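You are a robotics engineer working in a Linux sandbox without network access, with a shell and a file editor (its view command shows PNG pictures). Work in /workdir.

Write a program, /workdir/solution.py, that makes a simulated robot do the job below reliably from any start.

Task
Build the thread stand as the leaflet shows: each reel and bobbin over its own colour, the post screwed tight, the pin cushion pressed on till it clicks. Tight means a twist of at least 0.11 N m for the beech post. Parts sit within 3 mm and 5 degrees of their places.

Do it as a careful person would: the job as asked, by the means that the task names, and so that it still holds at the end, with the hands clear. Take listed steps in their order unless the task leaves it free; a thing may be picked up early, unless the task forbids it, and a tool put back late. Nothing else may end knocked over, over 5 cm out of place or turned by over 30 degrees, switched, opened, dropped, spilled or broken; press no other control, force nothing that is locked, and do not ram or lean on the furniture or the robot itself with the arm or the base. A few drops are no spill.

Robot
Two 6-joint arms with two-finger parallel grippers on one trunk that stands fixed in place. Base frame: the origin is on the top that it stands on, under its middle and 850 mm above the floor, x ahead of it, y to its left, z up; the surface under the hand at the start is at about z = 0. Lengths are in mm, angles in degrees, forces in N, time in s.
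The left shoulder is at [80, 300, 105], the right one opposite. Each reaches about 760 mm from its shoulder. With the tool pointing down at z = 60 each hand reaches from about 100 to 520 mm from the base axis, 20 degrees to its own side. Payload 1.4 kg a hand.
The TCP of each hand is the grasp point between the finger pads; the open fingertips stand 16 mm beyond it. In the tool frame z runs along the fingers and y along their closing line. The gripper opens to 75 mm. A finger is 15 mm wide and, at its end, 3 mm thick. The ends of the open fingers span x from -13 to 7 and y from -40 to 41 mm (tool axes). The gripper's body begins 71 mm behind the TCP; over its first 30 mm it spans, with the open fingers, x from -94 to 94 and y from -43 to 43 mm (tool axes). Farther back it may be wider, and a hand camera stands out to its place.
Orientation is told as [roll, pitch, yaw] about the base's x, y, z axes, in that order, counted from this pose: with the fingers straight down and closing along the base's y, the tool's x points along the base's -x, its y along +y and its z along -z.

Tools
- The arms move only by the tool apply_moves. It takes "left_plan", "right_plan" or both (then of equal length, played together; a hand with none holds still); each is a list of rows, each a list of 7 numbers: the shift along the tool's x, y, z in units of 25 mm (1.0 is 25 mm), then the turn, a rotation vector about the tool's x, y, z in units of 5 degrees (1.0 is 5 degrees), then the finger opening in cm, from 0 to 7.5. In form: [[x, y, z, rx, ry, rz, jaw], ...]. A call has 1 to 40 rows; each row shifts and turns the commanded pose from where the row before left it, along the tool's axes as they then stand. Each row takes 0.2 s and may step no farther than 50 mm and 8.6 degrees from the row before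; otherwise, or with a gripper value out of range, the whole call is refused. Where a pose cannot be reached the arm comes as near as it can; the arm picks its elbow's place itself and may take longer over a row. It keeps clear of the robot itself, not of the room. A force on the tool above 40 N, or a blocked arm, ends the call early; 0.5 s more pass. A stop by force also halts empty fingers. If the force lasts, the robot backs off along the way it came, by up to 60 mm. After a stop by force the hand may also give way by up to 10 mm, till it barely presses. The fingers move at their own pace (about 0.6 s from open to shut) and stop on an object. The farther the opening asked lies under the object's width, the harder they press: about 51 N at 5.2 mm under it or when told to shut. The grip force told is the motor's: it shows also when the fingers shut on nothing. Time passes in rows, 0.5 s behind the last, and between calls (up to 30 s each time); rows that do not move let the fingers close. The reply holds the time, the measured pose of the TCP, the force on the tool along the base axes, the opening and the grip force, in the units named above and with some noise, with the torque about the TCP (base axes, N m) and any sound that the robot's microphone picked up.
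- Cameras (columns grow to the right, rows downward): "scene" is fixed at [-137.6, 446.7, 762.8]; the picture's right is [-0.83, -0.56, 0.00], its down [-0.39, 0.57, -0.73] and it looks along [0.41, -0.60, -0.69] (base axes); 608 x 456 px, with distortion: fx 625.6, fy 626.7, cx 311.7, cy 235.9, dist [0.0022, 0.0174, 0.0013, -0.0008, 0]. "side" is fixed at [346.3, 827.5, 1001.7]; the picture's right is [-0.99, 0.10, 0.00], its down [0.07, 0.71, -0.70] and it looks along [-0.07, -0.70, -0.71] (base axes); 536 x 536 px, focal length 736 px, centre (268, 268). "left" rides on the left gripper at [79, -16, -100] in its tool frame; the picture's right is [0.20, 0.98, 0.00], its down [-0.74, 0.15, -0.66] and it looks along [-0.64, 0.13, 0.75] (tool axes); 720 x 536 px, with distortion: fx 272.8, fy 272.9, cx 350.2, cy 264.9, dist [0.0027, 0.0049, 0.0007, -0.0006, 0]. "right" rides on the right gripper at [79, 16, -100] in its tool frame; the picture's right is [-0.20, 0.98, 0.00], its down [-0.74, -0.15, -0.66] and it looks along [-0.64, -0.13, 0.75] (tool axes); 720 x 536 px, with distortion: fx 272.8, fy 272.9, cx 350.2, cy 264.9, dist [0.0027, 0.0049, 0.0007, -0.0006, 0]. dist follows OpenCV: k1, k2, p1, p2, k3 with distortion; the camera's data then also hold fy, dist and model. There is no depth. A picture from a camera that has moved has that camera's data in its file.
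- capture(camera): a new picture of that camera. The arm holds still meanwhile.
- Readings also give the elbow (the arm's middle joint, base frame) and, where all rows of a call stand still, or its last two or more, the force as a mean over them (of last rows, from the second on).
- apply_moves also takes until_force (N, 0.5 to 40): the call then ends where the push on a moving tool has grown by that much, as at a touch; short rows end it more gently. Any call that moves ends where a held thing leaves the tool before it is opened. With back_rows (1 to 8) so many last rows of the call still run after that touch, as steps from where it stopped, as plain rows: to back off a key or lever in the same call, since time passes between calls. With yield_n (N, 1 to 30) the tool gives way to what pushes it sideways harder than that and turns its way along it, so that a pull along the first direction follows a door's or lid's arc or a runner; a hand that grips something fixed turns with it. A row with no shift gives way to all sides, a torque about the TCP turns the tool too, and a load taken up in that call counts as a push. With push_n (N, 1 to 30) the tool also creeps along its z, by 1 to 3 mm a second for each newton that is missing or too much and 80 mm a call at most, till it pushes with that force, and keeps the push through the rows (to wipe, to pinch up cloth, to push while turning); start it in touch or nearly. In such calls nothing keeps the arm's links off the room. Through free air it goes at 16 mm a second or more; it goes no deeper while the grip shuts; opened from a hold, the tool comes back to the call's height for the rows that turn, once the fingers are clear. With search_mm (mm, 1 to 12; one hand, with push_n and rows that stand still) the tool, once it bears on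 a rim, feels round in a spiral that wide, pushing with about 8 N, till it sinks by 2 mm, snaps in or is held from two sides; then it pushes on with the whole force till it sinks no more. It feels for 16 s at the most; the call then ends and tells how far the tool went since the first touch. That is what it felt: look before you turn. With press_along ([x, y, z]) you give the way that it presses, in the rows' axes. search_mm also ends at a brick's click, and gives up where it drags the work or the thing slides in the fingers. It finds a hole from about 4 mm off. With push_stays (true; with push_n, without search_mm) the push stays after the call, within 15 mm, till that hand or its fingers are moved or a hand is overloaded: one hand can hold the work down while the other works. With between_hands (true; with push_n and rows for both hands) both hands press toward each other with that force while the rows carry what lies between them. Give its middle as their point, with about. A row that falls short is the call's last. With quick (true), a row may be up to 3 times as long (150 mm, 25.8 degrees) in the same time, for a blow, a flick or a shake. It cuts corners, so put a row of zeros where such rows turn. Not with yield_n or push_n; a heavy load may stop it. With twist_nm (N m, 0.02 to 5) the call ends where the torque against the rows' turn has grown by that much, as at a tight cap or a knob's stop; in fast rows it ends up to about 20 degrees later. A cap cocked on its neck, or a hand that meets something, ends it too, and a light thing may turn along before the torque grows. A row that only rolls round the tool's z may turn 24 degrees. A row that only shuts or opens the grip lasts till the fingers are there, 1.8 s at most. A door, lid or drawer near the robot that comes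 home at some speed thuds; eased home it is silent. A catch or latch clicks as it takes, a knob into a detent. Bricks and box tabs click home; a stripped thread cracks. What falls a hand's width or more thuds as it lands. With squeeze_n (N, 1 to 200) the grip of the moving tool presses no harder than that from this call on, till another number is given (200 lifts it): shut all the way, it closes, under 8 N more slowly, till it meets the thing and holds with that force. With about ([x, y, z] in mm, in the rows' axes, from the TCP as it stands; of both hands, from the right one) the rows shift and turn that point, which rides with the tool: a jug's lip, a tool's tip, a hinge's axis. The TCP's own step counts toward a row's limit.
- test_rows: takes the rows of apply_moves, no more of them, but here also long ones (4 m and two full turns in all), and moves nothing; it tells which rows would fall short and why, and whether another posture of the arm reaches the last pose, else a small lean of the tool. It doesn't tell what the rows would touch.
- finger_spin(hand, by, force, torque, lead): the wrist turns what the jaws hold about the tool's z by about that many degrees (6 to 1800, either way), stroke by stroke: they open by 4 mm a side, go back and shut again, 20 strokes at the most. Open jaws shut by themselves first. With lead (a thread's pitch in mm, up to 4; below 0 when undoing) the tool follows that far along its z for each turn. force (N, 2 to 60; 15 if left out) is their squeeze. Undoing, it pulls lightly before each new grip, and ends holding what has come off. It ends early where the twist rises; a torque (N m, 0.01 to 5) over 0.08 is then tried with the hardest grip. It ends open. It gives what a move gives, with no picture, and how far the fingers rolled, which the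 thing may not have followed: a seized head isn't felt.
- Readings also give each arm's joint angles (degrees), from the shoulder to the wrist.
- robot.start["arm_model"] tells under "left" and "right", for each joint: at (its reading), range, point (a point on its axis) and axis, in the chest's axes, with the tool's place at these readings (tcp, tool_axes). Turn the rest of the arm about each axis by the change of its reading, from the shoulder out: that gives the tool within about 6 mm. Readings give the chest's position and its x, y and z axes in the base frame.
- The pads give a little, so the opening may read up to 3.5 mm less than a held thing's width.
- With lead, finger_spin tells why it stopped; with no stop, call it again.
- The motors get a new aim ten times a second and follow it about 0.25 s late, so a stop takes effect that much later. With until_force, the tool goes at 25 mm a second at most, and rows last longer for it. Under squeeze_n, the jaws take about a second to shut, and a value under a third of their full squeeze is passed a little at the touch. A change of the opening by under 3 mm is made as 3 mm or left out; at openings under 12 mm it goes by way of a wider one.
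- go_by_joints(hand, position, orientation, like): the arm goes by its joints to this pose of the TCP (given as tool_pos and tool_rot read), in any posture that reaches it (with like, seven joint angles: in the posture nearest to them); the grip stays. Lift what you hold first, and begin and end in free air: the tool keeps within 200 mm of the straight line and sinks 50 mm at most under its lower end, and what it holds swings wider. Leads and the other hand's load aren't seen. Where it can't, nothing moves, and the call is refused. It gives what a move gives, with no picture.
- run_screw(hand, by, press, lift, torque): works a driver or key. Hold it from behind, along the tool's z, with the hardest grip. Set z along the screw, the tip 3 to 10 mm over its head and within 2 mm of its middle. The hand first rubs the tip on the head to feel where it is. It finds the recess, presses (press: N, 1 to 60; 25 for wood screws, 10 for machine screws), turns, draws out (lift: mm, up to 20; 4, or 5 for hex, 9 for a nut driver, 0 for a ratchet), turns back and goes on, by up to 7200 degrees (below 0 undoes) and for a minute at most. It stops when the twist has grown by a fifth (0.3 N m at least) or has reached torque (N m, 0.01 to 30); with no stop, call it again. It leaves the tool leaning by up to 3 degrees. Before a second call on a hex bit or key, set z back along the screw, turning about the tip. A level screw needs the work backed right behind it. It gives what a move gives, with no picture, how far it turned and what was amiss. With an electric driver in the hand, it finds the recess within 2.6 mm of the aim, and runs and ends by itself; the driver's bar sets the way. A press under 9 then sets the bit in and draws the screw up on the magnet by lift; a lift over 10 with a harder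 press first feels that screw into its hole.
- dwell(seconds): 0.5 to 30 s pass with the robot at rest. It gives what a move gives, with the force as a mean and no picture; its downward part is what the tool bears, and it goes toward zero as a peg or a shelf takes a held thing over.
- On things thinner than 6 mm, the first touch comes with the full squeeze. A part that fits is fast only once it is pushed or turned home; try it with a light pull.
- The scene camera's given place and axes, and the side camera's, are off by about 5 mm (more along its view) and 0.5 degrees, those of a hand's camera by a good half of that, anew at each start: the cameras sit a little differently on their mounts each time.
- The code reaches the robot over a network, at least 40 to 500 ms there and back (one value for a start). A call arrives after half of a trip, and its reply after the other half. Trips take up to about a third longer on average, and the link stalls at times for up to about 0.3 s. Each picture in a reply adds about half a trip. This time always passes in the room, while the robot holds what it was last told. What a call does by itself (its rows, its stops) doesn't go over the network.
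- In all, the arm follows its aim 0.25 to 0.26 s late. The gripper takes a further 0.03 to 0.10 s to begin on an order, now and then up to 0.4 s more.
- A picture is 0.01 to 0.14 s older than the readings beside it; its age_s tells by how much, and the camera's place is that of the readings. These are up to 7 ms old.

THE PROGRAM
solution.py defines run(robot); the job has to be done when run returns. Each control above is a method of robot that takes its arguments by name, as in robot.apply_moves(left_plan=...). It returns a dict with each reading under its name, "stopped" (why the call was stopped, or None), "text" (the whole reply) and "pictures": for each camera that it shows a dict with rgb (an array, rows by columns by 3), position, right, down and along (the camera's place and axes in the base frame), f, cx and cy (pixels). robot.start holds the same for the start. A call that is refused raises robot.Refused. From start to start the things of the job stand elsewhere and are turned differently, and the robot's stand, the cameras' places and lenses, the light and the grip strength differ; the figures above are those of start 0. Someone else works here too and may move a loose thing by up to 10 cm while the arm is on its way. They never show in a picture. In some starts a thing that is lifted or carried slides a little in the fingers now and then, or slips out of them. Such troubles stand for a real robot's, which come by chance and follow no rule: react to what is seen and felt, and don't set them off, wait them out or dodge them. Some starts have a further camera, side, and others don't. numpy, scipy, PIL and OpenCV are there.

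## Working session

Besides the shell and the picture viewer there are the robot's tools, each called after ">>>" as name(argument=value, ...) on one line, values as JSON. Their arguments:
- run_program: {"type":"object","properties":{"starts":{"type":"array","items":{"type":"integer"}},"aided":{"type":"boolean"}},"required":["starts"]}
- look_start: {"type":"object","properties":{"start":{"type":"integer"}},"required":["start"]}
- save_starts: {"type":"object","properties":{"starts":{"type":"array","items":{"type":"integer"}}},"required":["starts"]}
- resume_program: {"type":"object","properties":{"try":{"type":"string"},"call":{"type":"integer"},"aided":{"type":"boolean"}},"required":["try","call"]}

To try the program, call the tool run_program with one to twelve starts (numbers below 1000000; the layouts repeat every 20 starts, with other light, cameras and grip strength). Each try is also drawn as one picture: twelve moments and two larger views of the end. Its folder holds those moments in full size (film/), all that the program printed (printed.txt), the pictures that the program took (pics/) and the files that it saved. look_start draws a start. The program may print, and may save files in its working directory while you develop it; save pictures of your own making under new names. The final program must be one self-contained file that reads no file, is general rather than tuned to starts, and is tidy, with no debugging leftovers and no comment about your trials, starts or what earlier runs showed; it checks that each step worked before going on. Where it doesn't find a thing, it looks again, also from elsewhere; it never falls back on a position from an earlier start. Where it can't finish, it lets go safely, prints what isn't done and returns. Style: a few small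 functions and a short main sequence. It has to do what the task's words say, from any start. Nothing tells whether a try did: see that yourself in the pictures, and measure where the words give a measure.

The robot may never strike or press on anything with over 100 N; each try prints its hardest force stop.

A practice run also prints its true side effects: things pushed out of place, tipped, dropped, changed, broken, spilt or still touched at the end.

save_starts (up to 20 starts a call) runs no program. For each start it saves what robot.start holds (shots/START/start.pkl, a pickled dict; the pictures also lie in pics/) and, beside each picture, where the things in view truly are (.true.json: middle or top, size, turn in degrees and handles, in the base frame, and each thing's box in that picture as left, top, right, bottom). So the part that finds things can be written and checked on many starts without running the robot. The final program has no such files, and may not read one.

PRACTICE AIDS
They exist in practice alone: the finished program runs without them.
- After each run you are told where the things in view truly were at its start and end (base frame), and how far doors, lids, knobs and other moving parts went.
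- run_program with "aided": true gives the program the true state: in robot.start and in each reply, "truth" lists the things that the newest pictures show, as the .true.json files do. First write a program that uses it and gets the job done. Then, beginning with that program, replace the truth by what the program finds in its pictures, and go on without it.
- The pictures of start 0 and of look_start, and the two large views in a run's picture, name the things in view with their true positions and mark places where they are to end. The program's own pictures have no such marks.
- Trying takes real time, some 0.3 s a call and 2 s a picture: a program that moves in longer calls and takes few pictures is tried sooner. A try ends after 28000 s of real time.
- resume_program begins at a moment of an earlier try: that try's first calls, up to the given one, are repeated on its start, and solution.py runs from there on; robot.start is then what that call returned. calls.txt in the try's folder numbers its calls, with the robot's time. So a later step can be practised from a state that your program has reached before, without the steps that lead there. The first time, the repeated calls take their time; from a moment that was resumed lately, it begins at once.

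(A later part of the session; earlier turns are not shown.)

```bash
cd /workdir; cat src/e_bench.py src/f_job.py src/h_main.py
```

```text
# ---------------------------------------------------------------- the bench

# Each kind: the height on which it stands at first, how high over the foot it sits in the end,
# and how far it slides from where it begins to go on.
FLOORS = {"post": TRAY_FLOOR, "spindle": RACK_FLOOR, "reel": TRAY_FLOOR, "bobbin": TRAY_FLOOR, "cushion": TRAY_FLOOR}
SEATS = {"post": (1.3, 12.1), "spindle": (-18.6, PIN_LENGTH), "reel": (8.0, 62.4), "bobbin": (50.0, 20.4),
         "cushion": (97.2, 11.4)}


class Step:
    """One part to be mounted; seat and entry are places of its lower end, counted from the foot."""

    def __init__(self, kind, colour, ring=None):
        self.kind, self.colour = kind, colour
        self.name = f"{colour} {kind}" + (f" over the {ring} ring" if ring else "")
        self.seat = np.array([*RINGS.get(ring, (0, 0)), SEATS[kind][0]])
        self.entry = self.seat + UP * SEATS[kind][1]


STEPS = [Step("post", "wood"), *(Step("spindle", "brass", ring) for ring in RINGS),
         *(Step(kind, ring, ring) for kind in ("reel", "bobbin") for ring in RINGS), Step("cushion", "purple")]
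# Views of the whole bench: distance from the arm's base, bearing inward, height, tilt, swing.
OVERVIEW = [(250, -12, 185, 12, 0), (290, 5, 180, 15, 25), (220, 25, 175, 5, 0), (250, 50, 180, 10, 0),
            (300, 45, 175, 18, -20)]
# Views of the foot: distance before it, to its side, height, tilt, swing.
CLOSE_VIEWS = [(30, 40, 170, 18, 20), (70, -40, 150, 30, -25), (20, -30, 120, 20, 25), (40, 30, 100, 27, -20),
               (90, 0, 120, 40, 0), (-10, 0, 110, 10, 0), (0, 0, 70, 20, 0)]
PARKED = (240, -25, 200, 15)
UPRIGHT = [6, 6, 3, 1, 1, 0.01]


def overview_pose(arm, distance, inward, height, tilt, swing=0):
    place = arm.base + distance * turn([0, 0, -inward * np.sign(arm.base[1])])[:2, 0]
    return arm.facing(np.r_[place, height], tilt, swing)


def overview_poses(arm, attempt):
    """Where the hand looks at the bench from; each attempt has other places."""
    change = np.array([[0, 0, 0, 0, 0], [-30, 10, 0, 0, -12], [25, -10, 0, 5, 12]])[attempt % 3]
    poses = [overview_pose(arm, *(place + change)) for place in OVERVIEW]
    return [T for T in poses if arm.joints_for(T, 3) is not None]


def park(arm, height=215.0):
    """Takes the hand up, as upright as the arm can hold it there, and aside."""
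    poses = (arm.facing(np.r_[arm.tool[:2, 3], height], tilt) for tilt in range(10, 60, 3))
    arm.move(*itertools.islice((T for T in poses if arm.joints_for(T, 4) is not None), 1), overview_pose(arm, *PARKED))


class Bench:
    """The arms, and what they know of the foot and the loose parts."""

    def __init__(self, robot):
        self.arms = [Arm(robot, side) for side in ("right", "left")]
        self.stand, self.parts = Stand(), []

    @property
    def steps_left(self):
        return STEPS[len(self.stand.parts):]

    @property
    def holder(self):
        return next((arm for arm in self.arms if arm.held), None)

    def survey(self, attempt):
        """Calibrates both arms on the foot, then finds the parts."""
        views, fixes = [], []
        for arm in self.arms:
            arm.relax()
            park(arm, 175)
        for arm in self.arms:
            views += self.study_foot(arm, attempt, fixes)
            park(arm)
        fixes += self.find_loose_parts([view.arm.locate(view) for view in views])
        calibrate(fixes)

    def study_foot(self, arm, attempt, fixes):
        foot, views = self.stand, []
        for T in overview_poses(arm, attempt):
            arm.move(T)
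            views.append(arm.look())
        arm.mount = find_mount(views, arm.mount)
        fixes += self.find_stand([arm.locate(view) for view in views])
        for before, aside, height, tilt, swing in CLOSE_VIEWS:
            calibrate(fixes)
            middle = foot.pose[:3, 3]
            offset = turn([0, 0, bearing(middle[:2] - arm.base) + swing]) @ [-before, aside, height - FOOT_TOP]
            T = arm.facing(middle + offset, tilt, swing)
            if arm.joints_for(T, 4) is not None:
                arm.move(T)
                view = arm.look()
                seen = sight(view, foot, [8, 8, 8, 2, 2, 2], search=15)
                if seen.score > 0.7:
                    fixes.append(Fix(view, foot, seen))
        calibrate(fixes)
        return views

    def find_stand(self, views):
        """Finds the foot where it was or anywhere else."""
        foot, fixes, least = self.stand, [], 0.7 - 0.02 * len(self.stand.parts)
        for view in views:
            seen = sight(view, foot, ROUGHLY, search=15) if foot.parts else NOT_SEEN
            if seen.score < least:
                seen = find_foot(view, foot.parts)
            if seen.score > least and seen.count > 120:
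                fixes.append(Fix(view, foot, seen))
                foot.pose = pose([*seen.pose[:2, 3], FOOT_TOP], turn([0, 0, bearing(seen.pose[:2, 0])]))
        if not fixes:
            raise Failed("the foot is not to be seen")
        return fixes

    def find_loose_parts(self, views):
        """Finds the parts that are still to be mounted; the next one may have been started on its seat."""
        self.parts, fixes, first = [], [], self.steps_left[0]
        on_seat = carry(self.stand.pose, np.linspace(first.seat, first.entry, 4))
        for (kind, colour), count in Counter((step.kind, step.colour) for step in self.steps_left).items():
            guesses = on_seat if (kind, colour) == (first.kind, first.colour) else ()
            sightings = [(view, seen) for view in views
                         for seen in candidates(view, Part(kind, colour), FLOORS[kind], UPRIGHT, count + 2, guesses)
                         if not self.stand.has(kind, seen.pose)]
            for T, group in agreed_places(sightings, count):
                if abs(T[2, 3] - FLOORS[kind]) < 6:
                    T[2, 3] = FLOORS[kind]
                self.parts.append(Part(kind, colour, T))
                fixes += [Fix(view, self.parts[-1], seen) for view, seen in group if seen.score > 0.55]
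        return fixes


def agreed_places(sightings, count):
    """The places on which the sightings agree best, each with the sightings that show it."""
    for _ in range(count):
        if not sightings:
            return
        places = np.array([seen.pose[:3, 3] for _, seen in sightings])
        votes = np.array([seen.score ** 4 * min(seen.count, 60) for _, seen in sightings])
        near = norm(places[:, None] - places, axis=2) < 9
        group = near[(near @ votes).argmax()]
        middle = np.average(places[group], 0, votes[group])
        yield pose(middle), list(itertools.compress(sightings, group))
        sightings = list(itertools.compress(sightings, norm(places - middle, axis=1) > 30))


# ---------------------------------------------------------------- planning

# Where each kind is gripped: height on the part, its width there, and how far beyond the TCP that lies.
HOLDS = {"post": (74, 26.6, 0), "spindle": (62, 5.6, 0), "reel": (38, 30.6, 0), "bobbin": (9, 20.4, 10),
         "cushion": (20, 46.4, 0)}
ROOM = 8.0      # between each open finger and the part
WAY_ROOM = 16.0
HOVER = 52.0    # from where the hand looks at a part before it takes it
APPROACH = 18.0     # how high over its entry a part arrives
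Plan = namedtuple("Plan", "arm tilt pick_swing place_swing")


def grip_pose(arm, part, T, tilt, swing):
    """The tool's pose for holding a part that is at T."""
    height, _, beyond = HOLDS[part.kind]
    return nudged(arm.facing(carry(T, UP * height), tilt, swing), [0, 0, -beyond, 0, 0, 0])


def obstacles(bench, part, around=None):
    """Points on all other things, but for those that stand right at a given place."""
    points = np.vstack([thing.skin() for thing in [bench.stand, *bench.parts] if thing is not part])
    return points if around is None else points[norm(points[:, :2] - around[:2], axis=1) > 18]


def clearance(T, opening, points, gap=False):
    near = points[norm(points - T[:3, 3], axis=1) < 190]
    camera_height = carry(T, [98, 0, -76])[2] - FOOT_TOP
    return Gripper(T, opening, (BODY, CAMERA)).distance(near, gap).min(initial=camera_height)


def best_swing(bench, arm, part, T, tilt, rise):
    """The merit of the best swing for gripping a part at T and moving it up by rise, and that swing."""
    points, best = obstacles(bench, part, T[:3, 3]), (-np.inf, 0)
    for swing in sorted(range(-108, 109, 12), key=abs):
        poses = [raised(grip_pose(arm, part, T, tilt, swing), h) for h in np.linspace(0, rise, 4)]
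        if 10 - abs(swing) / 25 > best[0] and all(arm.joints_for(P, 3) is not None for P in poses[::3]):
            room = min(clearance(P, HOLDS[part.kind][1] + 2 * ROOM, points) for P in poses)
            best = max(best, (min(room, 10) - abs(swing) / 25, swing))
    return best


def plan_for(bench, part, step):
    """The best arm and grip for taking a part to its seat."""
    merits, seat, rise = {}, bench.stand.pose @ pose(step.seat), step.entry[2] - step.seat[2] + APPROACH
    for arm, tilt in itertools.product(bench.arms, (6, 12, 17, 22, 28, 35, 42)):
        (pick, pick_swing), (place, place_swing) = (best_swing(bench, arm, part, T, tilt, h)
                                                    for T, h in ((part.pose, 30), (seat, rise)))
        strain = abs(tilt - 12) / 8 + norm(seat[:2, 3] - arm.base) / 150
        merits[Plan(arm, tilt, pick_swing, place_swing)] = min(pick, place) + (pick + place) / 10 - strain
    best = max(merits, key=merits.get)
    if merits[best] < -8:
        raise Failed(f"no arm has room to take the {part.name} to its place")
    return best


def lifted(arm, T, rise):
    """T raised, and tilted as far as the arm's reach demands."""
    axis = turn([0, 0, bearing(T[:2, 3] - arm.base)])[:, 1]
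    for tilt in (0, -4, 4, -8, 8, -12, 12, -16, -20, -25, -30, -35):
        there = pose(T[:3, 3] + UP * rise, turn(tilt * axis) @ T[:3, :3])
        if arm.joints_for(there, 2.5) is not None:
            return there
    return raised(T, rise)


def travel(bench, arm, goal, jaw=None):
    """Parks the other arm, then takes this one to the goal."""
    for other in bench.arms:
        if other is not arm and norm(other.tool[:2, 3] - overview_pose(other, *PARKED)[:2, 3]) > 30:
            cross(bench, other, overview_pose(other, *PARKED))
    cross(bench, arm, goal, jaw)


def cross(bench, arm, goal, jaw=None):
    """Takes the hand up, across on the lowest level that is clear, and down to the goal."""
    points, best, jaw = obstacles(bench, arm.held), (-np.inf, None), arm.jaw if jaw is None else jaw

    def room(q, opening, gap):
        T = arm.tool_at(q, arm.errors)
        return min(clearance(T, opening, points, gap), swept(arm, T, points)) if arm.fits(q, 0) else -np.inf
    up, down, cramped = [arm.links], [arm.reach(goal)], np.inf
    for level in range(90, 286, 15):
        for column, T, opening in ((up, arm.tool, arm.opening), (down, goal, jaw)):
            q = arm.joints_for(lifted(arm, T, level - T[2, 3])) if level > T[2, 3] + 5 else None
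            if q is not None:
                column.append(q)
                cramped = min(cramped, room(q, opening, True) + WAY_ROOM - 3)
        across = np.linspace(up[-1], down[-1], int(np.abs(up[-1] - down[-1]).max() / 4) + 2)
        least = min(cramped, *(room(q, max(arm.opening, jaw), False) for q in across))
        if least > best[0]:
            best = least, up[1:], [*across[1:], *down[-2::-1]]
        if least > WAY_ROOM:
            break
    if best[0] < WAY_ROOM / 2:
        raise Failed(f"the {arm.side} arm finds no clear way to {goal[:3, 3].round()}")
    if best[1]:
        arm.go(best[1])
    arm.jaw = jaw
    arm.go(best[2])


def swept(arm, T, points):
    """The room round what the hand holds when it is at T."""
    if arm.held is None:
        return np.inf
    arm.held.pose = T @ arm.grasp
    return arm.held.distance(points).min(initial=arm.held.pose[2, 3] - FOOT_TOP + 18)


# ---------------------------------------------------------------- handling

# How far a held part may lie from where it is thought to be: after the grip, later on, and after a slip.
GRIPPED, STEADY, SLIPPED = [4, 2, 4, 2, 1, 0.01], [0.1, 0.5, 3, 0.3, 0.05, 0.01], [6, 2, 8, 2, 6, 0.01]
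TCP = np.zeros(3)


def see(bench, view, thing, spread, search=12, least=0.4):
    """Corrects a thing's pose by a view, if that shows it well enough; tells how well, else 0."""
    seen = sight(view, thing, spread, [t for t in [bench.stand, *bench.parts] if t is not thing], search)
    if seen.score <= least:
        return 0.0
    thing.pose = seen.pose
    return seen.score


def see_stand(bench, view):
    return see(bench, view, bench.stand, [3, 3, 2, 1, 1, 1])


def holds_on(arm):
    return arm.opening > HOLDS[arm.held.kind][1] - 4.5


def look_at_held(bench, arm, spread=STEADY):
    """Corrects the grasp by a new picture, and gives that picture."""
    part, view = arm.held, arm.look()
    if not holds_on(arm):
        raise Failed(f"the {part.name} is not in the hand")
    part.pose = arm.tool @ arm.grasp
    score = see(bench, view, part, spread, 6)
    for search in (0, 20, 0):
        score = see(bench, view, part, SLIPPED, search, max(score + 0.07, 0.47)) or score
    arm.grasp = inv(arm.tool) @ part.pose
    return view


def grip(bench, part, plan):
    """Closes the fingers on a part, guided by eye."""
    arm = plan.arm

    def place():
        return grip_pose(arm, part, part.pose, plan.tilt, plan.pick_swing)
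    travel(bench, arm, lifted(arm, place(), HOVER), HOLDS[part.kind][1] + 2 * ROOM)
    if not see(bench, arm.look(), part, [5, 5, 2, 0.7, 0.7, 0.01], 15):
        raise Failed(f"the {part.name} is not where it was")
    if norm(arm.tool[:2, 3] - place()[:2, 3]) > 4:
        arm.move(lifted(arm, place(), HOVER))
    arm.poise(place())
    if not see(bench, arm.look(), part, [2, 2, 1, 0.5, 0.5, 0.01]):
        raise Failed(f"the {part.name} is not where it was")
    arm.aim(TCP, place()[:3, 3], 1.3)
    for _ in range(3):
        if arm.tool[2, 3] > place()[2, 3] + 2.5:
            arm.lower(TCP, place()[2, 3])
    arm.set_jaw(0)
    grasp = inv(arm.tool) @ part.pose
    axis = grasp[:3, 2] * [1, 0, 1] / norm(grasp[::2, 2])
    arm.held, arm.grasp = part, pose(grasp[:3, 3] * [1, 0, 1], np.c_[np.cross([0, 1, 0], axis), [0, 1, 0], axis])
    arm.plan, arm.taken_at, arm.felt = plan, arm.tool, np.zeros(3)


def carrying_pose(bench, arm, place):
    """The tool's pose at which the held part is upright at a place on the stand."""
    T = bench.stand.pose @ pose(place)
    heading = bearing(T[:2, 3] - arm.base) + arm.plan.place_swing - bearing(T[:2, 0])
    return T @ pose(R=turn([0, 0, heading])) @ inv(shifted(arm.grasp, arm.felt))


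def held_off(bench, arm, place):
    """Where the held part is, counted from a place on the stand."""
    return carry(inv(bench.stand.pose), carry(arm.tool, arm.tip)) - place


def line_up(bench, arm, place, tolerance):
    """Aims the held part at a place on the stand just under it, and checks that by eye."""
    for _ in range(4):
        arm.aim(arm.tip, carry(bench.stand.pose, place), 0.8 * tolerance)
        see_stand(bench, look_at_held(bench, arm))
        if arm.off_line(arm.tip, carry(bench.stand.pose, place)) < tolerance:
            return


def lower_to(bench, arm, place):
    arm.lower(arm.tip, carry(bench.stand.pose, place)[2])


def learn_from_touch(bench, arm, rim):
    """The held part bears on a rim of known height: that tells how far along the camera's ray it is."""
    ray = arm.tip - arm.mount[:3, 3]
    arm.felt = arm.felt - ray * np.clip(held_off(bench, arm, rim)[2], -3, 3) / (arm.tool[2, :3] @ ray)


def let_go(arm):
    part, arm.held = arm.held, None
    part.pose = arm.tool @ arm.grasp
    arm.set_jaw(HOLDS[part.kind][1] + 2 * ROOM)
    arm.line(lifted(arm, arm.tool, 30))


def put_back(bench, arm):
    """Sets the held part down where it was taken."""
    sunk = PIN_LENGTH if arm.held.kind == "spindle" else 0.0
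    place = carry(arm.taken_at, arm.tip)
    travel(bench, arm, raised(arm.taken_at, sunk + APPROACH))
    arm.poise(raised(arm.taken_at, sunk))
    arm.aim(arm.tip, place + UP * sunk, 0.5)
    arm.lower(arm.tip, place[2] - 3)
    let_go(arm)


def run(robot):
    bench = Bench(robot)
    if persist("survey", bench.survey):
        for step in STEPS:
            if not persist(step.name, lambda attempt: do_step(bench, step, attempt)):
                break
        persist("clearing the hands", lambda attempt: clear_hands(bench))
    if bench.steps_left:
        print("Not done:", ", ".join(step.name for step in bench.steps_left))
    else:
        print("The thread stand is built.")
```

```bash
cd /workdir; cat src/a_geo.py src/b_shapes.py
```

```text
"""Builds the thread stand: post, spindles, reels, bobbins, pin cushion.

Every part is a turned shape of known profile. The hand cameras fit these shapes to the edges in
their pictures; that calibrates the arms and guides each pick and each insertion.
Lengths are in mm, angles in degrees; a pose is a 4 x 4 matrix.
"""
import copy
import itertools
from collections import Counter, namedtuple

import cv2
import numpy as np
from scipy.optimize import least_squares
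from scipy.spatial import ConvexHull

inv, norm = np.linalg.inv, np.linalg.norm
UP = np.array([0.0, 0.0, 1.0])


class Failed(Exception):
    """A step did not work."""


# ---------------------------------------------------------------- geometry

def turn(vector):
    """Rotation matrix of a rotation vector."""
    return cv2.Rodrigues(np.radians(np.asarray(vector, float)))[0]


def turn_of(R):
    """Rotation vector of a rotation matrix."""
    v = np.array([R[2, 1] - R[1, 2], R[0, 2] - R[2, 0], R[1, 0] - R[0, 1]]) / 2
    return np.degrees(v * np.arctan2(norm(v), (np.trace(R) - 1) / 2) / max(norm(v), 1e-12))


def pose(place=(0, 0, 0), R=np.eye(3)):
    T = np.eye(4)
    T[:3, :3], T[:3, 3] = R, place
    return T


def carry(T, points):
    return np.asarray(points, float) @ T[:3, :3].T + T[:3, 3]


def nudged(T, step):
    """T shifted and turned along its own axes."""
    return T @ pose(step[:3], turn(step[3:]))


def step_to(A, B):
    """The step for which nudged(A, step) is B."""
    D = inv(A) @ B
    return np.r_[D[:3, 3], turn_of(D[:3, :3])]


def shifted(T, shift):
    return pose(T[:3, 3] + shift, T[:3, :3])


def raised(T, height):
    return shifted(T, UP * height)


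def between(A, B, pace):
    """Poses on the straight way from A to B, at most pace apart, ending with B."""
    shift, swing = B[:3, 3] - A[:3, 3], turn_of(A[:3, :3].T @ B[:3, :3])
    count = int(max(norm(shift) / pace, norm(swing) / (pace / 3))) + 1
    return [pose(A[:3, 3] + share * shift, A[:3, :3] @ turn(share * swing)) for share in np.arange(1, count + 1) / count]


def lean_of(T):
    return np.degrees(np.arccos(np.clip(T[2, 2], -1, 1)))


def bearing(v):
    return np.degrees(np.arctan2(v[1], v[0]))


def circle(n):
    a = np.arange(n) * 2 * np.pi / n
    return np.c_[np.cos(a), np.sin(a), np.zeros(n)]


def hand_axes(yaw, tilt):
    """Fingers down, closing level; tilt swings the fingertips forward."""
    return turn([0, 0, yaw]) @ turn([0, -tilt, 0]) @ np.diag([-1.0, 1.0, -1.0])


# ---------------------------------------------------------------- the parts

# Profiles as (radius, height, surface up to the next point); "own" is the part's colour.
PROFILES = {
    "reel": [(4.1, 0, "wood"), (15.3, 0, "wood"), (15.3, 2.6, "wood"), (14.65, 2.6, "own"), (14.65, 39.4, "wood"),
             (15.3, 39.4, "wood"), (15.3, 41.7, "shiny"), (4.1, 41.7, None)],
    "bobbin": [(4.15, 0, "own"), (10.25, 0, "own"), (9.8, 5.8, "own"), (10.25, 11.6, "shiny"), (4.15, 11.6, None)],
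    "spindle": [(0, 0, "shiny"), (2.3, 0, "shiny"), (2.9, 1, "shiny"), (2.9, 18, "own"), (7.17, 18, "own"),
                (7.17, 26.6, "own"), (2.8, 26.6, "own"), (2.8, 85.8, "own"), (1.4, 89, "own"), (0, 89, None)],
    "post": [(0, 0, "own"), (13.3, 0, "own"), (13.3, 21.6, "own"), (8.85, 30.7, "own"), (8.85, 58, "own"),
             (13.3, 66.4, "own"), (13.3, 95.9, "own"), (4.9, 95.9, "own"), (4.9, 106.3, "own"), (3.9, 107.3, "own"),
             (0, 107.3, None)],
    "cushion": [(0, 0, "wood"), (22.4, 0, "wood"), (22.4, 13.6, "wood"), (20.3, 13.6, "own"), (22.4, 17, "own"),
                (23.7, 22.6, "own"), (22.1, 28.6, "own"), (18.1, 33.5, "own"), (7, 36, "own"), (0, 36, None)],
    "ring": [(8, 0, None), (22.5, 0, None), (22.5, 0.01, "own"), (8, 0.01, None)],
}
# Hue range and least saturation of each surface.
COLOURS = {"red": (-20, 14, 0.25), "yellow": (42, 72, 0.45), "green": (85, 170, 0.2), "blue": (200, 240, 0.25),
           "purple": (250, 320, 0.25), "brass": (30, 54, 0.52), "wood": (20, 46, 0.22), "shiny": (0, 361, -1)}
RINGS = {"green": (48, -48), "yellow": (48, 48), "blue": (-48, -48), "red": (-48, 48)}
FOOT_TOP = 27.6     # the level of the coloured rings
TRAY_FLOOR = 4.0
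RACK_FLOOR = 8.0
PIN_LENGTH = 18.0

# A finger's outline as its camera sees it, from the back of the finger round the tip (tool frame).
FINGER_OUTLINE = np.array([[6.2, 23.7, -50], [6.2, 7.5, -11], [6.2, 2.7, 16], [6.2, 0, 16], [-6.6, 0, 16],
                           [-41.5, 1.4, -25]])


class Block:
    """A convex solid."""

    def __init__(self, corners):
        self.faces = ConvexHull(corners).equations

    def distance(self, points):
        return (points @ self.faces[:, :3].T + self.faces[:, 3]).max(-1)


def box(xs, ys, zs):
    return Block(list(itertools.product(xs, ys, zs)))


def finger_block(*sections):
    """A piece of a finger between sections given as (z, least x, thickness)."""
    return Block([(x, y, z) for z, far, thick in sections for x in (far, 6.2) for y in (0, thick)])


FINGER = [finger_block((16, -6.6, 2.7), (-11, -30, 7.5)), finger_block((-11, -30, 7.5), (-35, -53, 17.5)),
          finger_block((-35, -53, 17.5), (-57, -96, 27)), box((-96, 16), (-45, 30), (-80, -57))]
BODY = box((-96, 30), (-45, 45), (-200, -71))
CAMERA = box((30, 98), (-38, 38), (-200, -76))


class Gripper:
    """The gripper as a solid."""

    def __init__(self, T, opening, solids=(BODY,)):
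        self.pose, self.opening, self.solids = T, opening, solids

    def distance(self, points, gap=True):
        """Roughly how far the points lie outside; without gap, the room between the fingers counts as filled."""
        p = carry(inv(self.pose), points)
        q = p.copy()
        q[..., 1] = np.maximum(np.abs(p[..., 1]) - self.opening / 2, -np.inf if gap else 0)
        return np.min([b.distance(q) for b in FINGER] + [b.distance(p) for b in self.solids], 0)


class Part:
    """A turned part; its pose has the origin under its middle and z along its axis."""

    def __init__(self, kind, colour, T=None):
        self.kind, self.colour, self.pose = kind, colour, T
        self.name = f"{colour} {kind}"
        self.profile = np.array([p[:2] for p in PROFILES[kind]], float)
        self.surfaces = [colour if p[2] == "own" else p[2] for p in PROFILES[kind]]
        self.radius, self.height = self.profile.max(0)
        self.sunk = PIN_LENGTH if kind == "spindle" else 0.0

    def distance(self, points):
        """Roughly how far the points lie outside of the part."""
        p = carry(inv(self.pose), points)
        r, z = self.profile[1:-1].T
        side = np.hypot(p[..., 0], p[..., 1]) - np.interp(p[..., 2], z + np.arange(len(z)) * 1e-6, r)
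        return np.maximum(side, np.abs(p[..., 2] - self.height / 2) - self.height / 2)

    def skin(self):
        """Points on the part's surface."""
        r, z = self.profile[1:-1].T
        rings = [np.interp(h, z + np.arange(len(z)) * 1e-6, r) * circle(12) + h * UP
                 for h in np.linspace(0.1, self.height - 0.1, int(self.height / 6) + 2)]
        return carry(self.pose, np.vstack(rings))

    def outline(self, eye):
        """Contours seen from eye, as points, points a little outward of them, tangents and surfaces."""
        eye = carry(inv(self.pose), eye)
        along = np.roll(self.profile, -1, 0) - self.profile
        along /= np.maximum(norm(along, axis=1, keepdims=True), 1e-9)
        rows = []
        for i, (r, z) in enumerate(self.profile):
            u = circle(int(16 + 2 * r))
            points = r * u + z * UP
            facing = [((eye - points) * (along[j, 1] * u - along[j, 0] * UP)).sum(1) > 0 for j in (i - 1, i)]
            convex = along[i - 1, 0] * along[i, 1] - along[i - 1, 1] * along[i, 0] > 0
            unlike = self.surfaces[i - 1] != self.surfaces[i]
            for j, side, sign in ((i - 1, 0, 1), (i, 1, -1)):
                seen = facing[side] & np.where(facing[1 - side], unlike, convex)
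                outward = sign * (along[j, 0] * u + along[j, 1] * UP)
                if r > 0 and self.surfaces[j]:
                    rows += [(p, o, np.cross(UP, p), self.surfaces[j]) for p, o in zip(points[seen], outward[seen])]
            if self.surfaces[i] and abs(along[i, 1]) > 0.05:
                rows += self.flanks(i, along[i], eye)
        return [row for row in rows if row[0][2] >= self.sunk]

    def flanks(self, i, along, eye):
        """The two lines on which the eye's rays graze the cone from profile point i to the next."""
        start, end = self.profile[i:i + 2]
        cosine = (start[0] + along[0] / along[1] * (eye[2] - start[1])) / max(norm(eye[:2]), 1e-6)
        count = int(norm(end - start) / 2.5)
        if abs(cosine) > 0.95 or count < 1:
            return []
        rows = []
        for sign in (-1, 1):
            u = turn([0, 0, bearing(eye) + sign * np.degrees(np.arccos(cosine))])[:, 0]
            for r, z in start + np.outer((np.arange(count) + 0.5) / count, end - start):
                rows.append((r * u + z * UP, along[1] * u - along[0] * UP, along[0] * u + along[1] * UP,
                             self.surfaces[i]))
        return rows


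class Stand:
    """The foot with the parts mounted so far, whose poses count from the middle of its top."""
    kind = name = "foot"
    block = box((-78, 78), (-78, 78), (-FOOT_TOP, -0.5))

    def __init__(self, T=None, parts=()):
        self.pose, self.parts = T, list(parts)

    def distance(self, points):
        p = carry(inv(self.pose), points)
        return np.min([solid.distance(p) for solid in [self.block, *self.parts]], 0)

    def has(self, kind, T):
        """Whether a mounted part of this kind is at T."""
        return any(p.kind == kind and norm(carry(self.pose, p.pose[:3, 3]) - T[:3, 3]) < 20 for p in self.parts)

    def skin(self):
        return carry(self.pose, np.vstack([UP * 13] + [part.skin() for part in self.parts]))

    def outline(self, eye):
        rows = [(np.r_[place, 0] + r * u, sign * u, np.cross(UP, u), colour) for colour, place in RINGS.items()
                for r, sign in ((22.5, 1), (8.03, -1)) for u in circle(int(12 + 2 * r))]
        for part in self.parts:
            rows += [(point + part.pose[:3, 3], *rest) for point, *rest in part.outline(carry(inv(self.pose), eye))]
        return rows
```

```bash
cd /workdir; cat src/c_vision.py; cat src/z_dev.py; cat x0.py
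```

```text
# ---------------------------------------------------------------- seeing

Outline = namedtuple("Outline", "points pixels normals surfaces")
Sighting = namedtuple("Sighting", "pose weight score count")
NOT_SEEN = Sighting(None, None, 0.0, 0)
ROUGHLY = np.array([20, 20, 15, 4, 4, 4.0])
WORK_MIDDLE, WORK_REACH = np.array([280, 0]), np.array([200, 600])


class View:
    """One picture, with the pose of its camera and the gripper that stands in it."""

    def __init__(self, picture, gains=1.0):
        self.pose = self.gripper = None
        self.rgb = (picture["rgb"] * gains).astype(np.float32)
        self.focal = np.array([picture["f"], picture.get("fy", picture["f"])])
        self.centre = np.array([picture["cx"], picture["cy"]])
        self.dist = np.array(picture.get("dist", np.zeros(5)), float)
        smooth = cv2.GaussianBlur(self.rgb, (0, 0), 0.7)
        self.tones = np.log(smooth + 25)
        hue, saturation, value = cv2.split(cv2.cvtColor(smooth / 255, cv2.COLOR_RGB2HSV))
        self.masks = {name: (((hue - low) % 360 < high - low) & (saturation > least) & (value > 0.06)) * np.uint8(255)
                      for name, (low, high, least) in COLOURS.items()}

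    def pixels(self, points, camera=None):
        p = carry(inv(self.pose if camera is None else camera), points)
        x, y = np.moveaxis(p[..., :2] / np.maximum(p[..., 2:], 1), -1, 0)
        k1, k2, p1, p2, k3 = self.dist
        r = x * x + y * y
        g = 1 + r * (k1 + r * (k2 + r * k3)) + 2 * p1 * y + 2 * p2 * x
        return np.stack([x * g + p2 * r, y * g + p1 * r], -1) * self.focal + self.centre

    def on_level(self, pixels, z):
        """The points at height z that the pixels show."""
        flat = cv2.undistortPoints(((pixels - self.centre) / self.focal).reshape(-1, 1, 2), np.eye(3), self.dist)
        rays = np.c_[flat[:, 0], np.ones(len(flat))] @ self.pose[:3, :3].T
        return self.pose[:3, 3] + rays * (z - self.pose[2, 3]) / np.minimum(rays[:, 2:], -1e-3)

    def shows(self, pixels, margin=6):
        return ((pixels > margin) & (pixels < np.array(self.rgb.shape[1::-1]) - 1 - margin)).all(-1)

    def normals(self, points, tangents, outward=None):
        """Pixels of the points, and unit normals there to the tangents."""
        pixels = self.pixels(points)
        t = self.pixels(points + 0.01 * tangents) - pixels
        normals = t[..., ::-1] * [1, -1] / np.maximum(norm(t, axis=-1, keepdims=True), 1e-9)
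        if outward is not None:
            normals *= np.sign((normals * (self.pixels(points + 0.01 * outward) - pixels)).sum(-1, keepdims=True))
        return pixels, normals

    def outline(self, thing, others):
        """The part of a thing's outline that nothing hides."""
        points, outward, tangents, surfaces = contour(thing, self.pose[:3, 3], [self.gripper, *others])
        R = thing.pose[:3, :3]
        pixels, normals = self.normals(carry(thing.pose, points), tangents @ R.T, outward @ R.T)
        seen = self.shows(pixels)
        return Outline(points[seen], pixels[seen], normals[seen], surfaces[seen])

    def matches(self, pixels, surfaces):
        """Whether each row of pixels shows the colour of its surface."""
        result = np.zeros(pixels.shape[:2])
        for name in set(surfaces):
            result[surfaces == name] = sample(self.masks[name], pixels[surfaces == name]) / 255
        return result

    def evidence(self, pixels, normals, surfaces):
        """How well an outline suits the picture (0 to 1), for each column of places of its points."""
        inner, outer = pixels - 2 * normals, pixels + 2 * normals
        strength = np.minimum(contrast(sample(self.tones, outer) - sample(self.tones, inner)) / 0.25, 1)
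        return (strength * self.matches(inner, surfaces) * (1 - 0.3 * self.matches(outer, surfaces))).mean(0)


def contour(thing, eye, others):
    """The points of a thing's outline that are in sight from eye, in its own frame."""
    points, outward, tangents, surfaces = map(np.array, zip(*thing.outline(eye)))
    world, seen = carry(thing.pose, points), np.ones(len(points), bool)
    rays = world[:, None] + (eye - world)[:, None] * np.linspace(0.1, 0.9, 50)[:, None] ** 2
    for solid in {thing, *others}:
        seen[seen] = solid.distance(rays[seen]).min(1) > (-0.2 if solid is thing else 0.8)
    return points[seen], outward[seen], tangents[seen], surfaces[seen]


def contrast(jump):
    grey = jump.mean(-1)
    return np.hypot(0.6 * grey, 1.2 * norm(jump - grey[..., None], axis=-1))


def sample(image, pixels):
    pixels = pixels.astype(np.float32)
    return cv2.remap(image, pixels[..., 0], pixels[..., 1], cv2.INTER_LINEAR, borderMode=cv2.BORDER_REPLICATE)


def find_edges(view, pixels, normals, reach, merit):
    """How far along each normal the best edge lies, and how clear it is (0 to 1)."""
    steps = np.arange(-reach - 2, reach + 2.1, 0.5)
    lines = pixels[:, None] + steps[:, None] * normals[:, None]
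    side = normals[:, None, ::-1] * [0.7, -0.7]
    colours = (sample(view.rgb, lines - side) + sample(view.rgb, lines) + sample(view.rgb, lines + side)) / 3
    jump = np.log(colours[:, 6:-2] + 25) - np.log(colours[:, 2:-6] + 25)
    quality = merit(jump, steps[4:-4])
    best = (quality * np.exp(-0.5 * (steps[4:-4] / reach) ** 2)).argmax(1)
    rows = np.arange(len(best))
    window = colours[rows[:, None], best[:, None] + np.arange(9)]
    contrast = window[:, 0] - window[:, -1]
    share = ((window - window[:, -1:]) * contrast[:, None]).sum(2) / ((contrast ** 2).sum(1)[:, None] + 1e-6)
    offsets = steps[best] + 0.5 * np.clip(share, -0.1, 1.1).sum(1) - 0.25
    return offsets, np.clip((quality[rows, best] - 0.06) / 0.2, 0, 1)


def colour_edges(view, outline, reach):
    """Edges at which the outline's own colour ends."""
    def merit(jump, steps):
        inside, outside = (view.matches(outline.pixels[:, None] + (steps[:, None] + d) * outline.normals[:, None],
                                        outline.surfaces) for d in (-1.8, 1.8))
        return contrast(jump) * (0.15 + 0.85 * inside) * (1 - 0.4 * outside)
    return find_edges(view, outline.pixels, outline.normals, reach, merit)


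def fit_step(project, pixels, normals, offsets, clarity, step, spread, blur):
    """The step, of the given spread, that best lays projected points on the found edges."""
    edges = pixels + offsets[:, None] * normals

    def misses(x):
        return ((project(x) - edges) * normals).sum(1)
    for _ in range(6):
        miss = misses(step)
        slope = np.array([misses(step + 1e-3 * e) - miss for e in np.eye(6)]).T / 1e-3
        weights = clarity / (1 + (miss / blur) ** 2) ** 2 / (0.7 + blur) ** 2
        weight = slope.T @ (slope * weights[:, None])
        step = step - np.linalg.solve(weight + np.diag(spread ** -2), slope.T @ (weights * miss) + step / spread ** 2)
    return step, weight, clarity * (np.abs(misses(step)) < 1.2)


def best_shift(view, outline, reach):
    """The shift in the picture that suits the outline best."""
    grid = np.array(list(itertools.product(np.arange(-reach, reach + 0.1, 1.5), repeat=2)))
    merit = view.evidence(outline.pixels[:, None] + grid, outline.normals[:, None], outline.surfaces)
    return grid[(merit - 0.03 * (norm(grid, axis=1) / reach) ** 2).argmax()]


def sight(view, thing, spread, others=(), search=0):
    """Where the picture shows a thing that is thought to be at thing.pose, give or take spread."""
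    guess, step, spread = thing.pose, np.zeros(6), np.array(spread, float)
    try:
        for reach, blur in ((search, 0), (4, 2.0), (2.5, 1.0), (1.5, 0.5)):
            if reach == 0:
                continue
            thing.pose = nudged(guess, step)
            outline = view.outline(thing, others)
            if len(outline.points) < 12:
                return NOT_SEEN
            if blur:
                offsets, clarity = colour_edges(view, outline, reach)
            else:
                offsets, clarity = outline.normals @ best_shift(view, outline, reach), np.ones(len(outline.points))
            step, weight, hits = fit_step(lambda x: view.pixels(carry(nudged(guess, x), outline.points)),
                                          outline.pixels, outline.normals, offsets, clarity, step, spread,
                                          blur or reach)
        own = view.matches((outline.pixels - 2 * outline.normals)[:, None], outline.surfaces)[:, 0]
        return Sighting(nudged(guess, step), weight, (np.minimum(2 * hits, 1) * own).mean(), len(hits))
    finally:
        thing.pose = guess


def white_balance(picture, mount):
    """The gains that give the gripper's grey body a set brightness and no colour."""
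    view = View(picture)
    patch = view.pixels(list(itertools.product([10], range(-25, 26, 2), range(-95, -65, 2))), mount)
    return 52 / np.median(sample(view.rgb, patch[None])[0], 0)


def find_mount(views, mount):
    """The camera's true pose on the gripper, from the outline of the open fingers."""
    counts = (14, 8, 1, 4, 14)
    line = np.vstack([a + np.outer(np.arange(1, n + 1) / (n + 1), b - a)
                      for a, b, n in zip(FINGER_OUTLINE, FINGER_OUTLINE[1:], counts)])
    runs = np.repeat(np.diff(FINGER_OUTLINE, axis=0), counts, 0)
    line[:, 1] += views[0].opening / 2
    points, tangents = np.vstack([line, line * [1, -1, 1]]), np.vstack([-runs, runs * [1, -1, 1]])
    view = copy.copy(views[0])
    view.pose, view.rgb = mount, np.max([v.rgb for v in views], 0)
    pixels, normals = view.normals(points, tangents)
    grid = np.array(list(itertools.product(range(-9, 10), range(-9, 10), range(-12, 13, 3)))) @ mount[:3, :3].T
    grey = np.log(cv2.GaussianBlur(view.rgb.mean(2), (0, 0), 1.5) + 20)
    moved = view.pixels(points - grid[:, None])
    gain = np.clip(sample(grey, moved + 2.5 * normals) - sample(grey, moved - 2.5 * normals), -0.3, 0.5)
    step = np.r_[grid[gain.sum(1).argmax()] @ mount[:3, :3], 0, 0, 0]
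    for reach in (5, 3, 2, 1.5):
        view.pose = nudged(mount, step)
        pixels, normals = view.normals(points, tangents)
        offsets, clarity = find_edges(view, pixels, normals, reach, lambda jump, _: 0.6 * jump.mean(2))
        step, _, hits = fit_step(lambda x: view.pixels(points, nudged(mount, x)), pixels, normals, offsets,
                                 clarity, step, np.array([9, 9, 9, 0.6, 0.6, 0.6]), reach / 3)
    if hits.mean() < 0.5:
        raise Failed("the hand camera does not show its fingers")
    return nudged(mount, step)


def likely_places(view, part, floor, count):
    """The places on a floor at which an upright part suits the picture best."""
    eye = view.pose[:3, 3]
    wide = cv2.dilate(view.masks[part.colour], np.ones((17, 17) if part.kind == "ring" else (7, 7)))
    pixels = 2.0 * np.argwhere(wide[::2, ::2])[:, ::-1]
    places = view.on_level(np.r_[pixels, [[0, 0]]], floor + part.height / 2)[:-1] - UP * part.height / 2
    places = places[(np.abs(places[:, :2] - WORK_MIDDLE) < WORK_REACH).all(1)]
    away = places[:, :2] - eye[:2]
    ranges, merit = norm(away, axis=1), np.zeros(len(places))
    for band in np.unique(ranges[ranges < 450] // 30):
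        here = ranges // 30 == band
        part.pose = pose([eye[0] + 30 * band + 15, eye[1], floor])
        *vectors, surfaces = (a[::2] for a in contour(part, eye, []))
        x, y = (away[here] / ranges[here, None]).T
        axes = np.array([[x, y, 0 * x], [-y, x, 0 * x], [0 * x, 0 * x, 0 * x + 1]], np.float32)
        points, outward, tangents = (np.einsum("pi,ijn->pnj", v, axes) for v in vectors)
        merit[here] = view.evidence(*view.normals(points + places[here], tangents, outward), surfaces)
    best = []
    while len(best) < count and merit.max(initial=0) > 0.25:
        best.append(places[merit.argmax()])
        merit[norm(places - best[-1], axis=1) < 20] = 0
    return best


def candidates(view, part, floor, spread, count=3, guesses=()):
    """Sightings of upright parts like this one anywhere on a floor, or at the guessed places."""
    found = []
    for place, search in [(p, 0) for p in likely_places(view, part, floor, count)] + [(p, 6) for p in guesses]:
        part.pose = pose(place)
        found.append(sight(view, part, spread, search=search))
    return sorted((s for s in found if s.score > 0.35), key=lambda s: -s.score)


def find_foot(view, mounted):
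    """Looks for the foot anywhere in the picture, by pairs of its rings."""
    rings = [(np.array(at), view.on_level(view.pixels(s.pose[:3, 3]), FOOT_TOP)[0, :2]) for colour, at in RINGS.items()
             for s in candidates(view, Part("ring", colour), FOOT_TOP, [20, 20, 20, 4, 4, 0.01])]
    best = NOT_SEEN
    for (a, seen_a), (b, seen_b) in itertools.combinations(rings, 2):
        if abs(norm(seen_a - seen_b) - norm(a - b)) < 0.15 * norm(a - b):
            R = turn([0, 0, bearing(seen_a - seen_b) - bearing(a - b)])
            foot = Stand(pose(np.r_[(seen_a + seen_b) / 2 - R[:2, :2] @ (a + b) / 2, FOOT_TOP], R), mounted)
            foot.pose = align_rings(view, foot, rings, ROUGHLY)
            best = max(best, sight(view, foot, ROUGHLY), key=lambda s: s.score * s.count)
            if best.score > 0.75 and best.count > 150:
                break
    return best


def align_rings(view, foot, rings, spread):
    """The foot's pose that lays its rings on the ones that were seen near them."""
    near = [(np.r_[at, 0], view.pixels(np.r_[seen, FOOT_TOP])) for at, seen in rings
            if norm(carry(foot.pose, np.r_[at, 0])[:2] - seen) < 25]
    points, pixels = map(np.array, zip(*near))

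    def misses(x):
        return np.r_[(view.pixels(carry(nudged(foot.pose, x), points)) - pixels).ravel(), x / spread]
    return nudged(foot.pose, least_squares(misses, np.zeros(6), diff_step=None, x_scale=1.0).x)


# ---- development only
import pickle, time, traceback
np.set_printoptions(precision=2, suppress=True, linewidth=200)
class Tap:
    def __init__(s, robot):
        s.robot, s.start, s.Refused, s.log, s.truth = robot, robot.start, robot.Refused, [], robot.start.get('truth')
    def __getattr__(s, name):
        def call(**kw):
            o = getattr(s.robot, name)(**kw)
            s.truth = o.get('truth', s.truth)
            s.log.append((name, kw, o))
            return o
        return call
def truth(robot, word):
    return [t for t in robot.truth if word in t['name']]
_look = Arm.look
VIEWS = []
def look(self):
    v = _look(self)
    VIEWS.append((len(self.robot.log) - 1, self.side, v.joints, v.opening, v.gripper.pose, v.pose))
    return v
Arm.look = look
_survey = Bench.survey
def survey(b, attempt=0):
    global BENCH; BENCH = b
    st = b.arms[0].robot.start
    key = repr((st['left_tool_pos'], st['right_tool_pos']))
    if key in CACHE:
        arms, foot, parts = CACHE[key]
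        for a, (e, m) in zip(b.arms, arms):
            a.errors, a.mount = np.array(e), np.array(m)
            a.relax(); park(a, 175)
        b.stand.pose = np.array(foot)
        b.parts = [Part(k, c, np.array(T)) for k, c, T in parts]
    else:
        _survey(b, attempt)
    note('errors', [a.errors[:6].round(1).tolist() for a in b.arms], len(b.parts))
    c = ([(a.errors.tolist(), a.mount.tolist()) for a in b.arms], b.stand.pose.tolist(), [(p.kind, p.colour, p.pose.tolist()) for p in b.parts])
    pickle.dump((key, c), open('survey.pkl', 'wb'))
    pickle.dump([(a.errors, a.mount) for a in b.arms] + [b.stand.pose], open('cal.pkl', 'wb'))
Bench.survey = survey
_see = see
def see(bench, view, thing, spread, *a):
    before = thing.pose
    _sight = globals()['sight']; got = []
    def sight_(*a, **k):
        got.append(_sight(*a, **k)); return got[-1]
    globals()['sight'] = sight_
    try: ok = _see(bench, view, thing, spread, *a)
    finally: globals()['sight'] = _sight
    SEEN.append((VIEWS[-1][0], thing.kind, getattr(thing, 'colour', None), getattr(thing, 'sunk', 0) if thing.kind != 'foot' else [(p.kind, p.colour, p.pose) for p in thing.parts], before, thing.pose, got[-1].score, spread))
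    if (ok if spread is SLIPPED else got[-1].score < 0.55): note('   see', thing.name, round(got[-1].score, 2), got[-1].count, ok, spread, step_to(before, thing.pose)[:5].round(1))
    return ok
SEEN = []
_run = run
def run(robot):
    global TAP
    tap = TAP = Tap(robot)
    try:
        _run(tap)
        verdict(tap)
    except Exception:
        print(traceback.format_exc()[-1500:])
    finally:
        for n, kw, o in tap.log:
            for p in o.get('pictures', {}).values():
                p['rgb'] = cv2.imencode('.png', p['rgb'])[1]
        open('dev.txt', 'w').write('\n'.join(NOTES) + '\n')
        pickle.dump((robot.start, tap.log, VIEWS, SEEN, SENDS), open('log.pkl', 'wb'))

def enc(o):
    if isinstance(o, (Bench, Arm, Chain, Stand, Part)):
        return ('obj', type(o).__name__, {k: enc(v) for k, v in o.__dict__.items() if k not in ('robot', 'reply', 'plan')})
    if isinstance(o, list): return [enc(v) for v in o]
    if isinstance(o, np.ndarray): return ('arr', o.tolist())
    if isinstance(o, np.generic): return o.item()
    return o
def dec(o, robot):
    if isinstance(o, tuple) and o[0] == 'obj':
        x = globals()[o[1]].__new__(globals()[o[1]]); x.__dict__.update({k: dec(v, robot) for k, v in o[2].items()})
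        if o[1] in ('Arm', 'Bench'): x.robot, x.reply = robot, robot.start
        return x
    if isinstance(o, tuple) and o[0] == 'arr': return np.array(o[1])
    if isinstance(o, list): return [dec(v, robot) for v in o]
    return o
STATES = {}
def checkpoint(b, name):
    r = b.arms[0].robot
    STATES[name] = (len(r.log), enc(b)); pickle.dump(STATES, open('states.pkl', 'wb'))
def tr(robot, word, near=0):
    ts = [t for t in robot.truth if word in t['name'] and 'tray' not in t['name']]
    t = min(ts, key=lambda t: norm(np.array(t['centre']) - near), default=None)
    return t and (t['centre'], t['yaw'], t['tilt'], t['foot_top_z'][0])
def text(o): return [l for l in o['text'].split('\n') if not l.startswith(('left_', 'right_', 'chest', 'right joints', 'left joints'))]
SENDS = []
_send = Arm.send
def send(self, commands, *a, **k):
    m0, c0 = self.motors, self.command
    _send(self, commands, *a, **k)
    SENDS.append((len(self.robot.log) - 1, self.side, m0, c0, self.command, self.motors, self.tool, len(commands)))
Arm.send = send

NOTES = []
def note(*a):
    NOTES.append(' '.join(map(str, (len(TAP.log) - 1, *a))))
def true_error(b, arm):
    """estimate minus truth of the held part's middle against the foot: along the ray, sideways, up"""
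    f = [t for t in TAP.truth or [] if 'foot' in t['name']]; p = arm.held
    c = [t for t in TAP.truth or [] if p.kind in t['name'] and 'tray' not in t['name']]
    if not f or not c: return None
    mid = carry(arm.tool @ arm.grasp, UP * p.height / 2); ray = mid - (arm.tool @ arm.mount)[:3, 3]; ray /= norm(ray)
    est = mid + arm.tool[:3, :3] @ arm.felt - b.stand.pose[:3, 3]
    t = min(c, key=lambda t: norm(np.array(t['centre']) - [*f[0]['centre'][:2], 27.6] - est))
    side = np.cross(ray, UP); side /= norm(side)
    return (np.array([ray, side, np.cross(side, ray)]) @ (est - t['centre'] + np.array([*f[0]['centre'][:2], 27.6]))).round(1), t['tilt']
def wrap(name, after, owner=None):
    old = getattr(owner, name) if owner else globals()[name]
    def new(*a, **k):
        r = old(*a, **k); after(r, *a, **k); return r
    setattr(owner, name, new) if owner else globals().__setitem__(name, new)
def _held(b, arm): return held_off(b, arm, b.steps_left[0].entry).round(1), arm.reply[arm.side + '_ft_force']
wrap('plan_for', lambda r, b, part, step: note('==', step.name, r.arm.side, r[1:], part.pose[:3, 3].round()))
wrap('line_up', lambda r, b, arm, *a: note(' lined', _held(b, arm)[0], 'lean', round(lean_of(inv(b.stand.pose) @ arm.tool @ arm.grasp), 1), 'err', true_error(b, arm)))
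wrap('lower_to', lambda r, b, arm, place: note(' lowered', *_held(b, arm)))
wrap('press', lambda r, arm, *a: note(' pressed', r, *_held(BENCH, arm), [(round(o.get(arm.side + '_tool_pos', [0] * 3)[2], 1), o.get(arm.side + '_ft_force', [0] * 3)[2]) for n, k, o in TAP.log[-16:] if n != 'capture']), Arm)
wrap('spin', lambda r, *a: note(' spin', r), Arm)
wrap('confirm', lambda r, b, arm, part, step: (note(' confirmed', step_to(SEEN[-1][4], SEEN[-1][5])[:5].round(1), round(SEEN[-1][6], 2)), checkpoint(b, str(len(b.stand.parts)))))
wrap('look_round', lambda r, b, n: note(' looked round', b.stand.pose[:3, 3].round(), [(p.name, p.pose[:3, 3].round().tolist()) for p in b.parts]))
_init = Failed.__init__
def _failed(self, why):
    Exception.__init__(self, why); note('FAILED', why, [(t['name'], t['centre'], t['tilt']) for t in TAP.truth or [] if t['tilt'] > 8])
Failed.__init__ = _failed
def verdict(tap):
    if not tap.truth: return
    seen = {}
    for cam in ('scene',):
        tap.capture(camera=cam)
    T = tap.truth; f = [t for t in T if 'foot' in t['name']][0]
    want = {'spindle': 54, 'reel': 57, 'bobbin': 84, 'post': 83, 'cushion': 142}
    bad = []
    for t in T:
        k = [k for k in want if k in t['name'] and 'tray' not in t['name']]
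        if k:
            d = norm(np.array(t['centre'][:2]) - f['centre'][:2]) - (0 if k[0] in ('post', 'cushion') else 67.9)
            if abs(d) > 2 or abs(t['centre'][2] - want[k[0]]) > 1 or t['tilt'] > 3: bad.append((t['name'], t['centre'], t['tilt']))
    print('VERDICT', len(T), 'off:', bad, 'calls', len(tap.log), 'heard', [(i, o['heard']) for i, (n, k, o) in enumerate(tap.log) if 'heard' in o])
```

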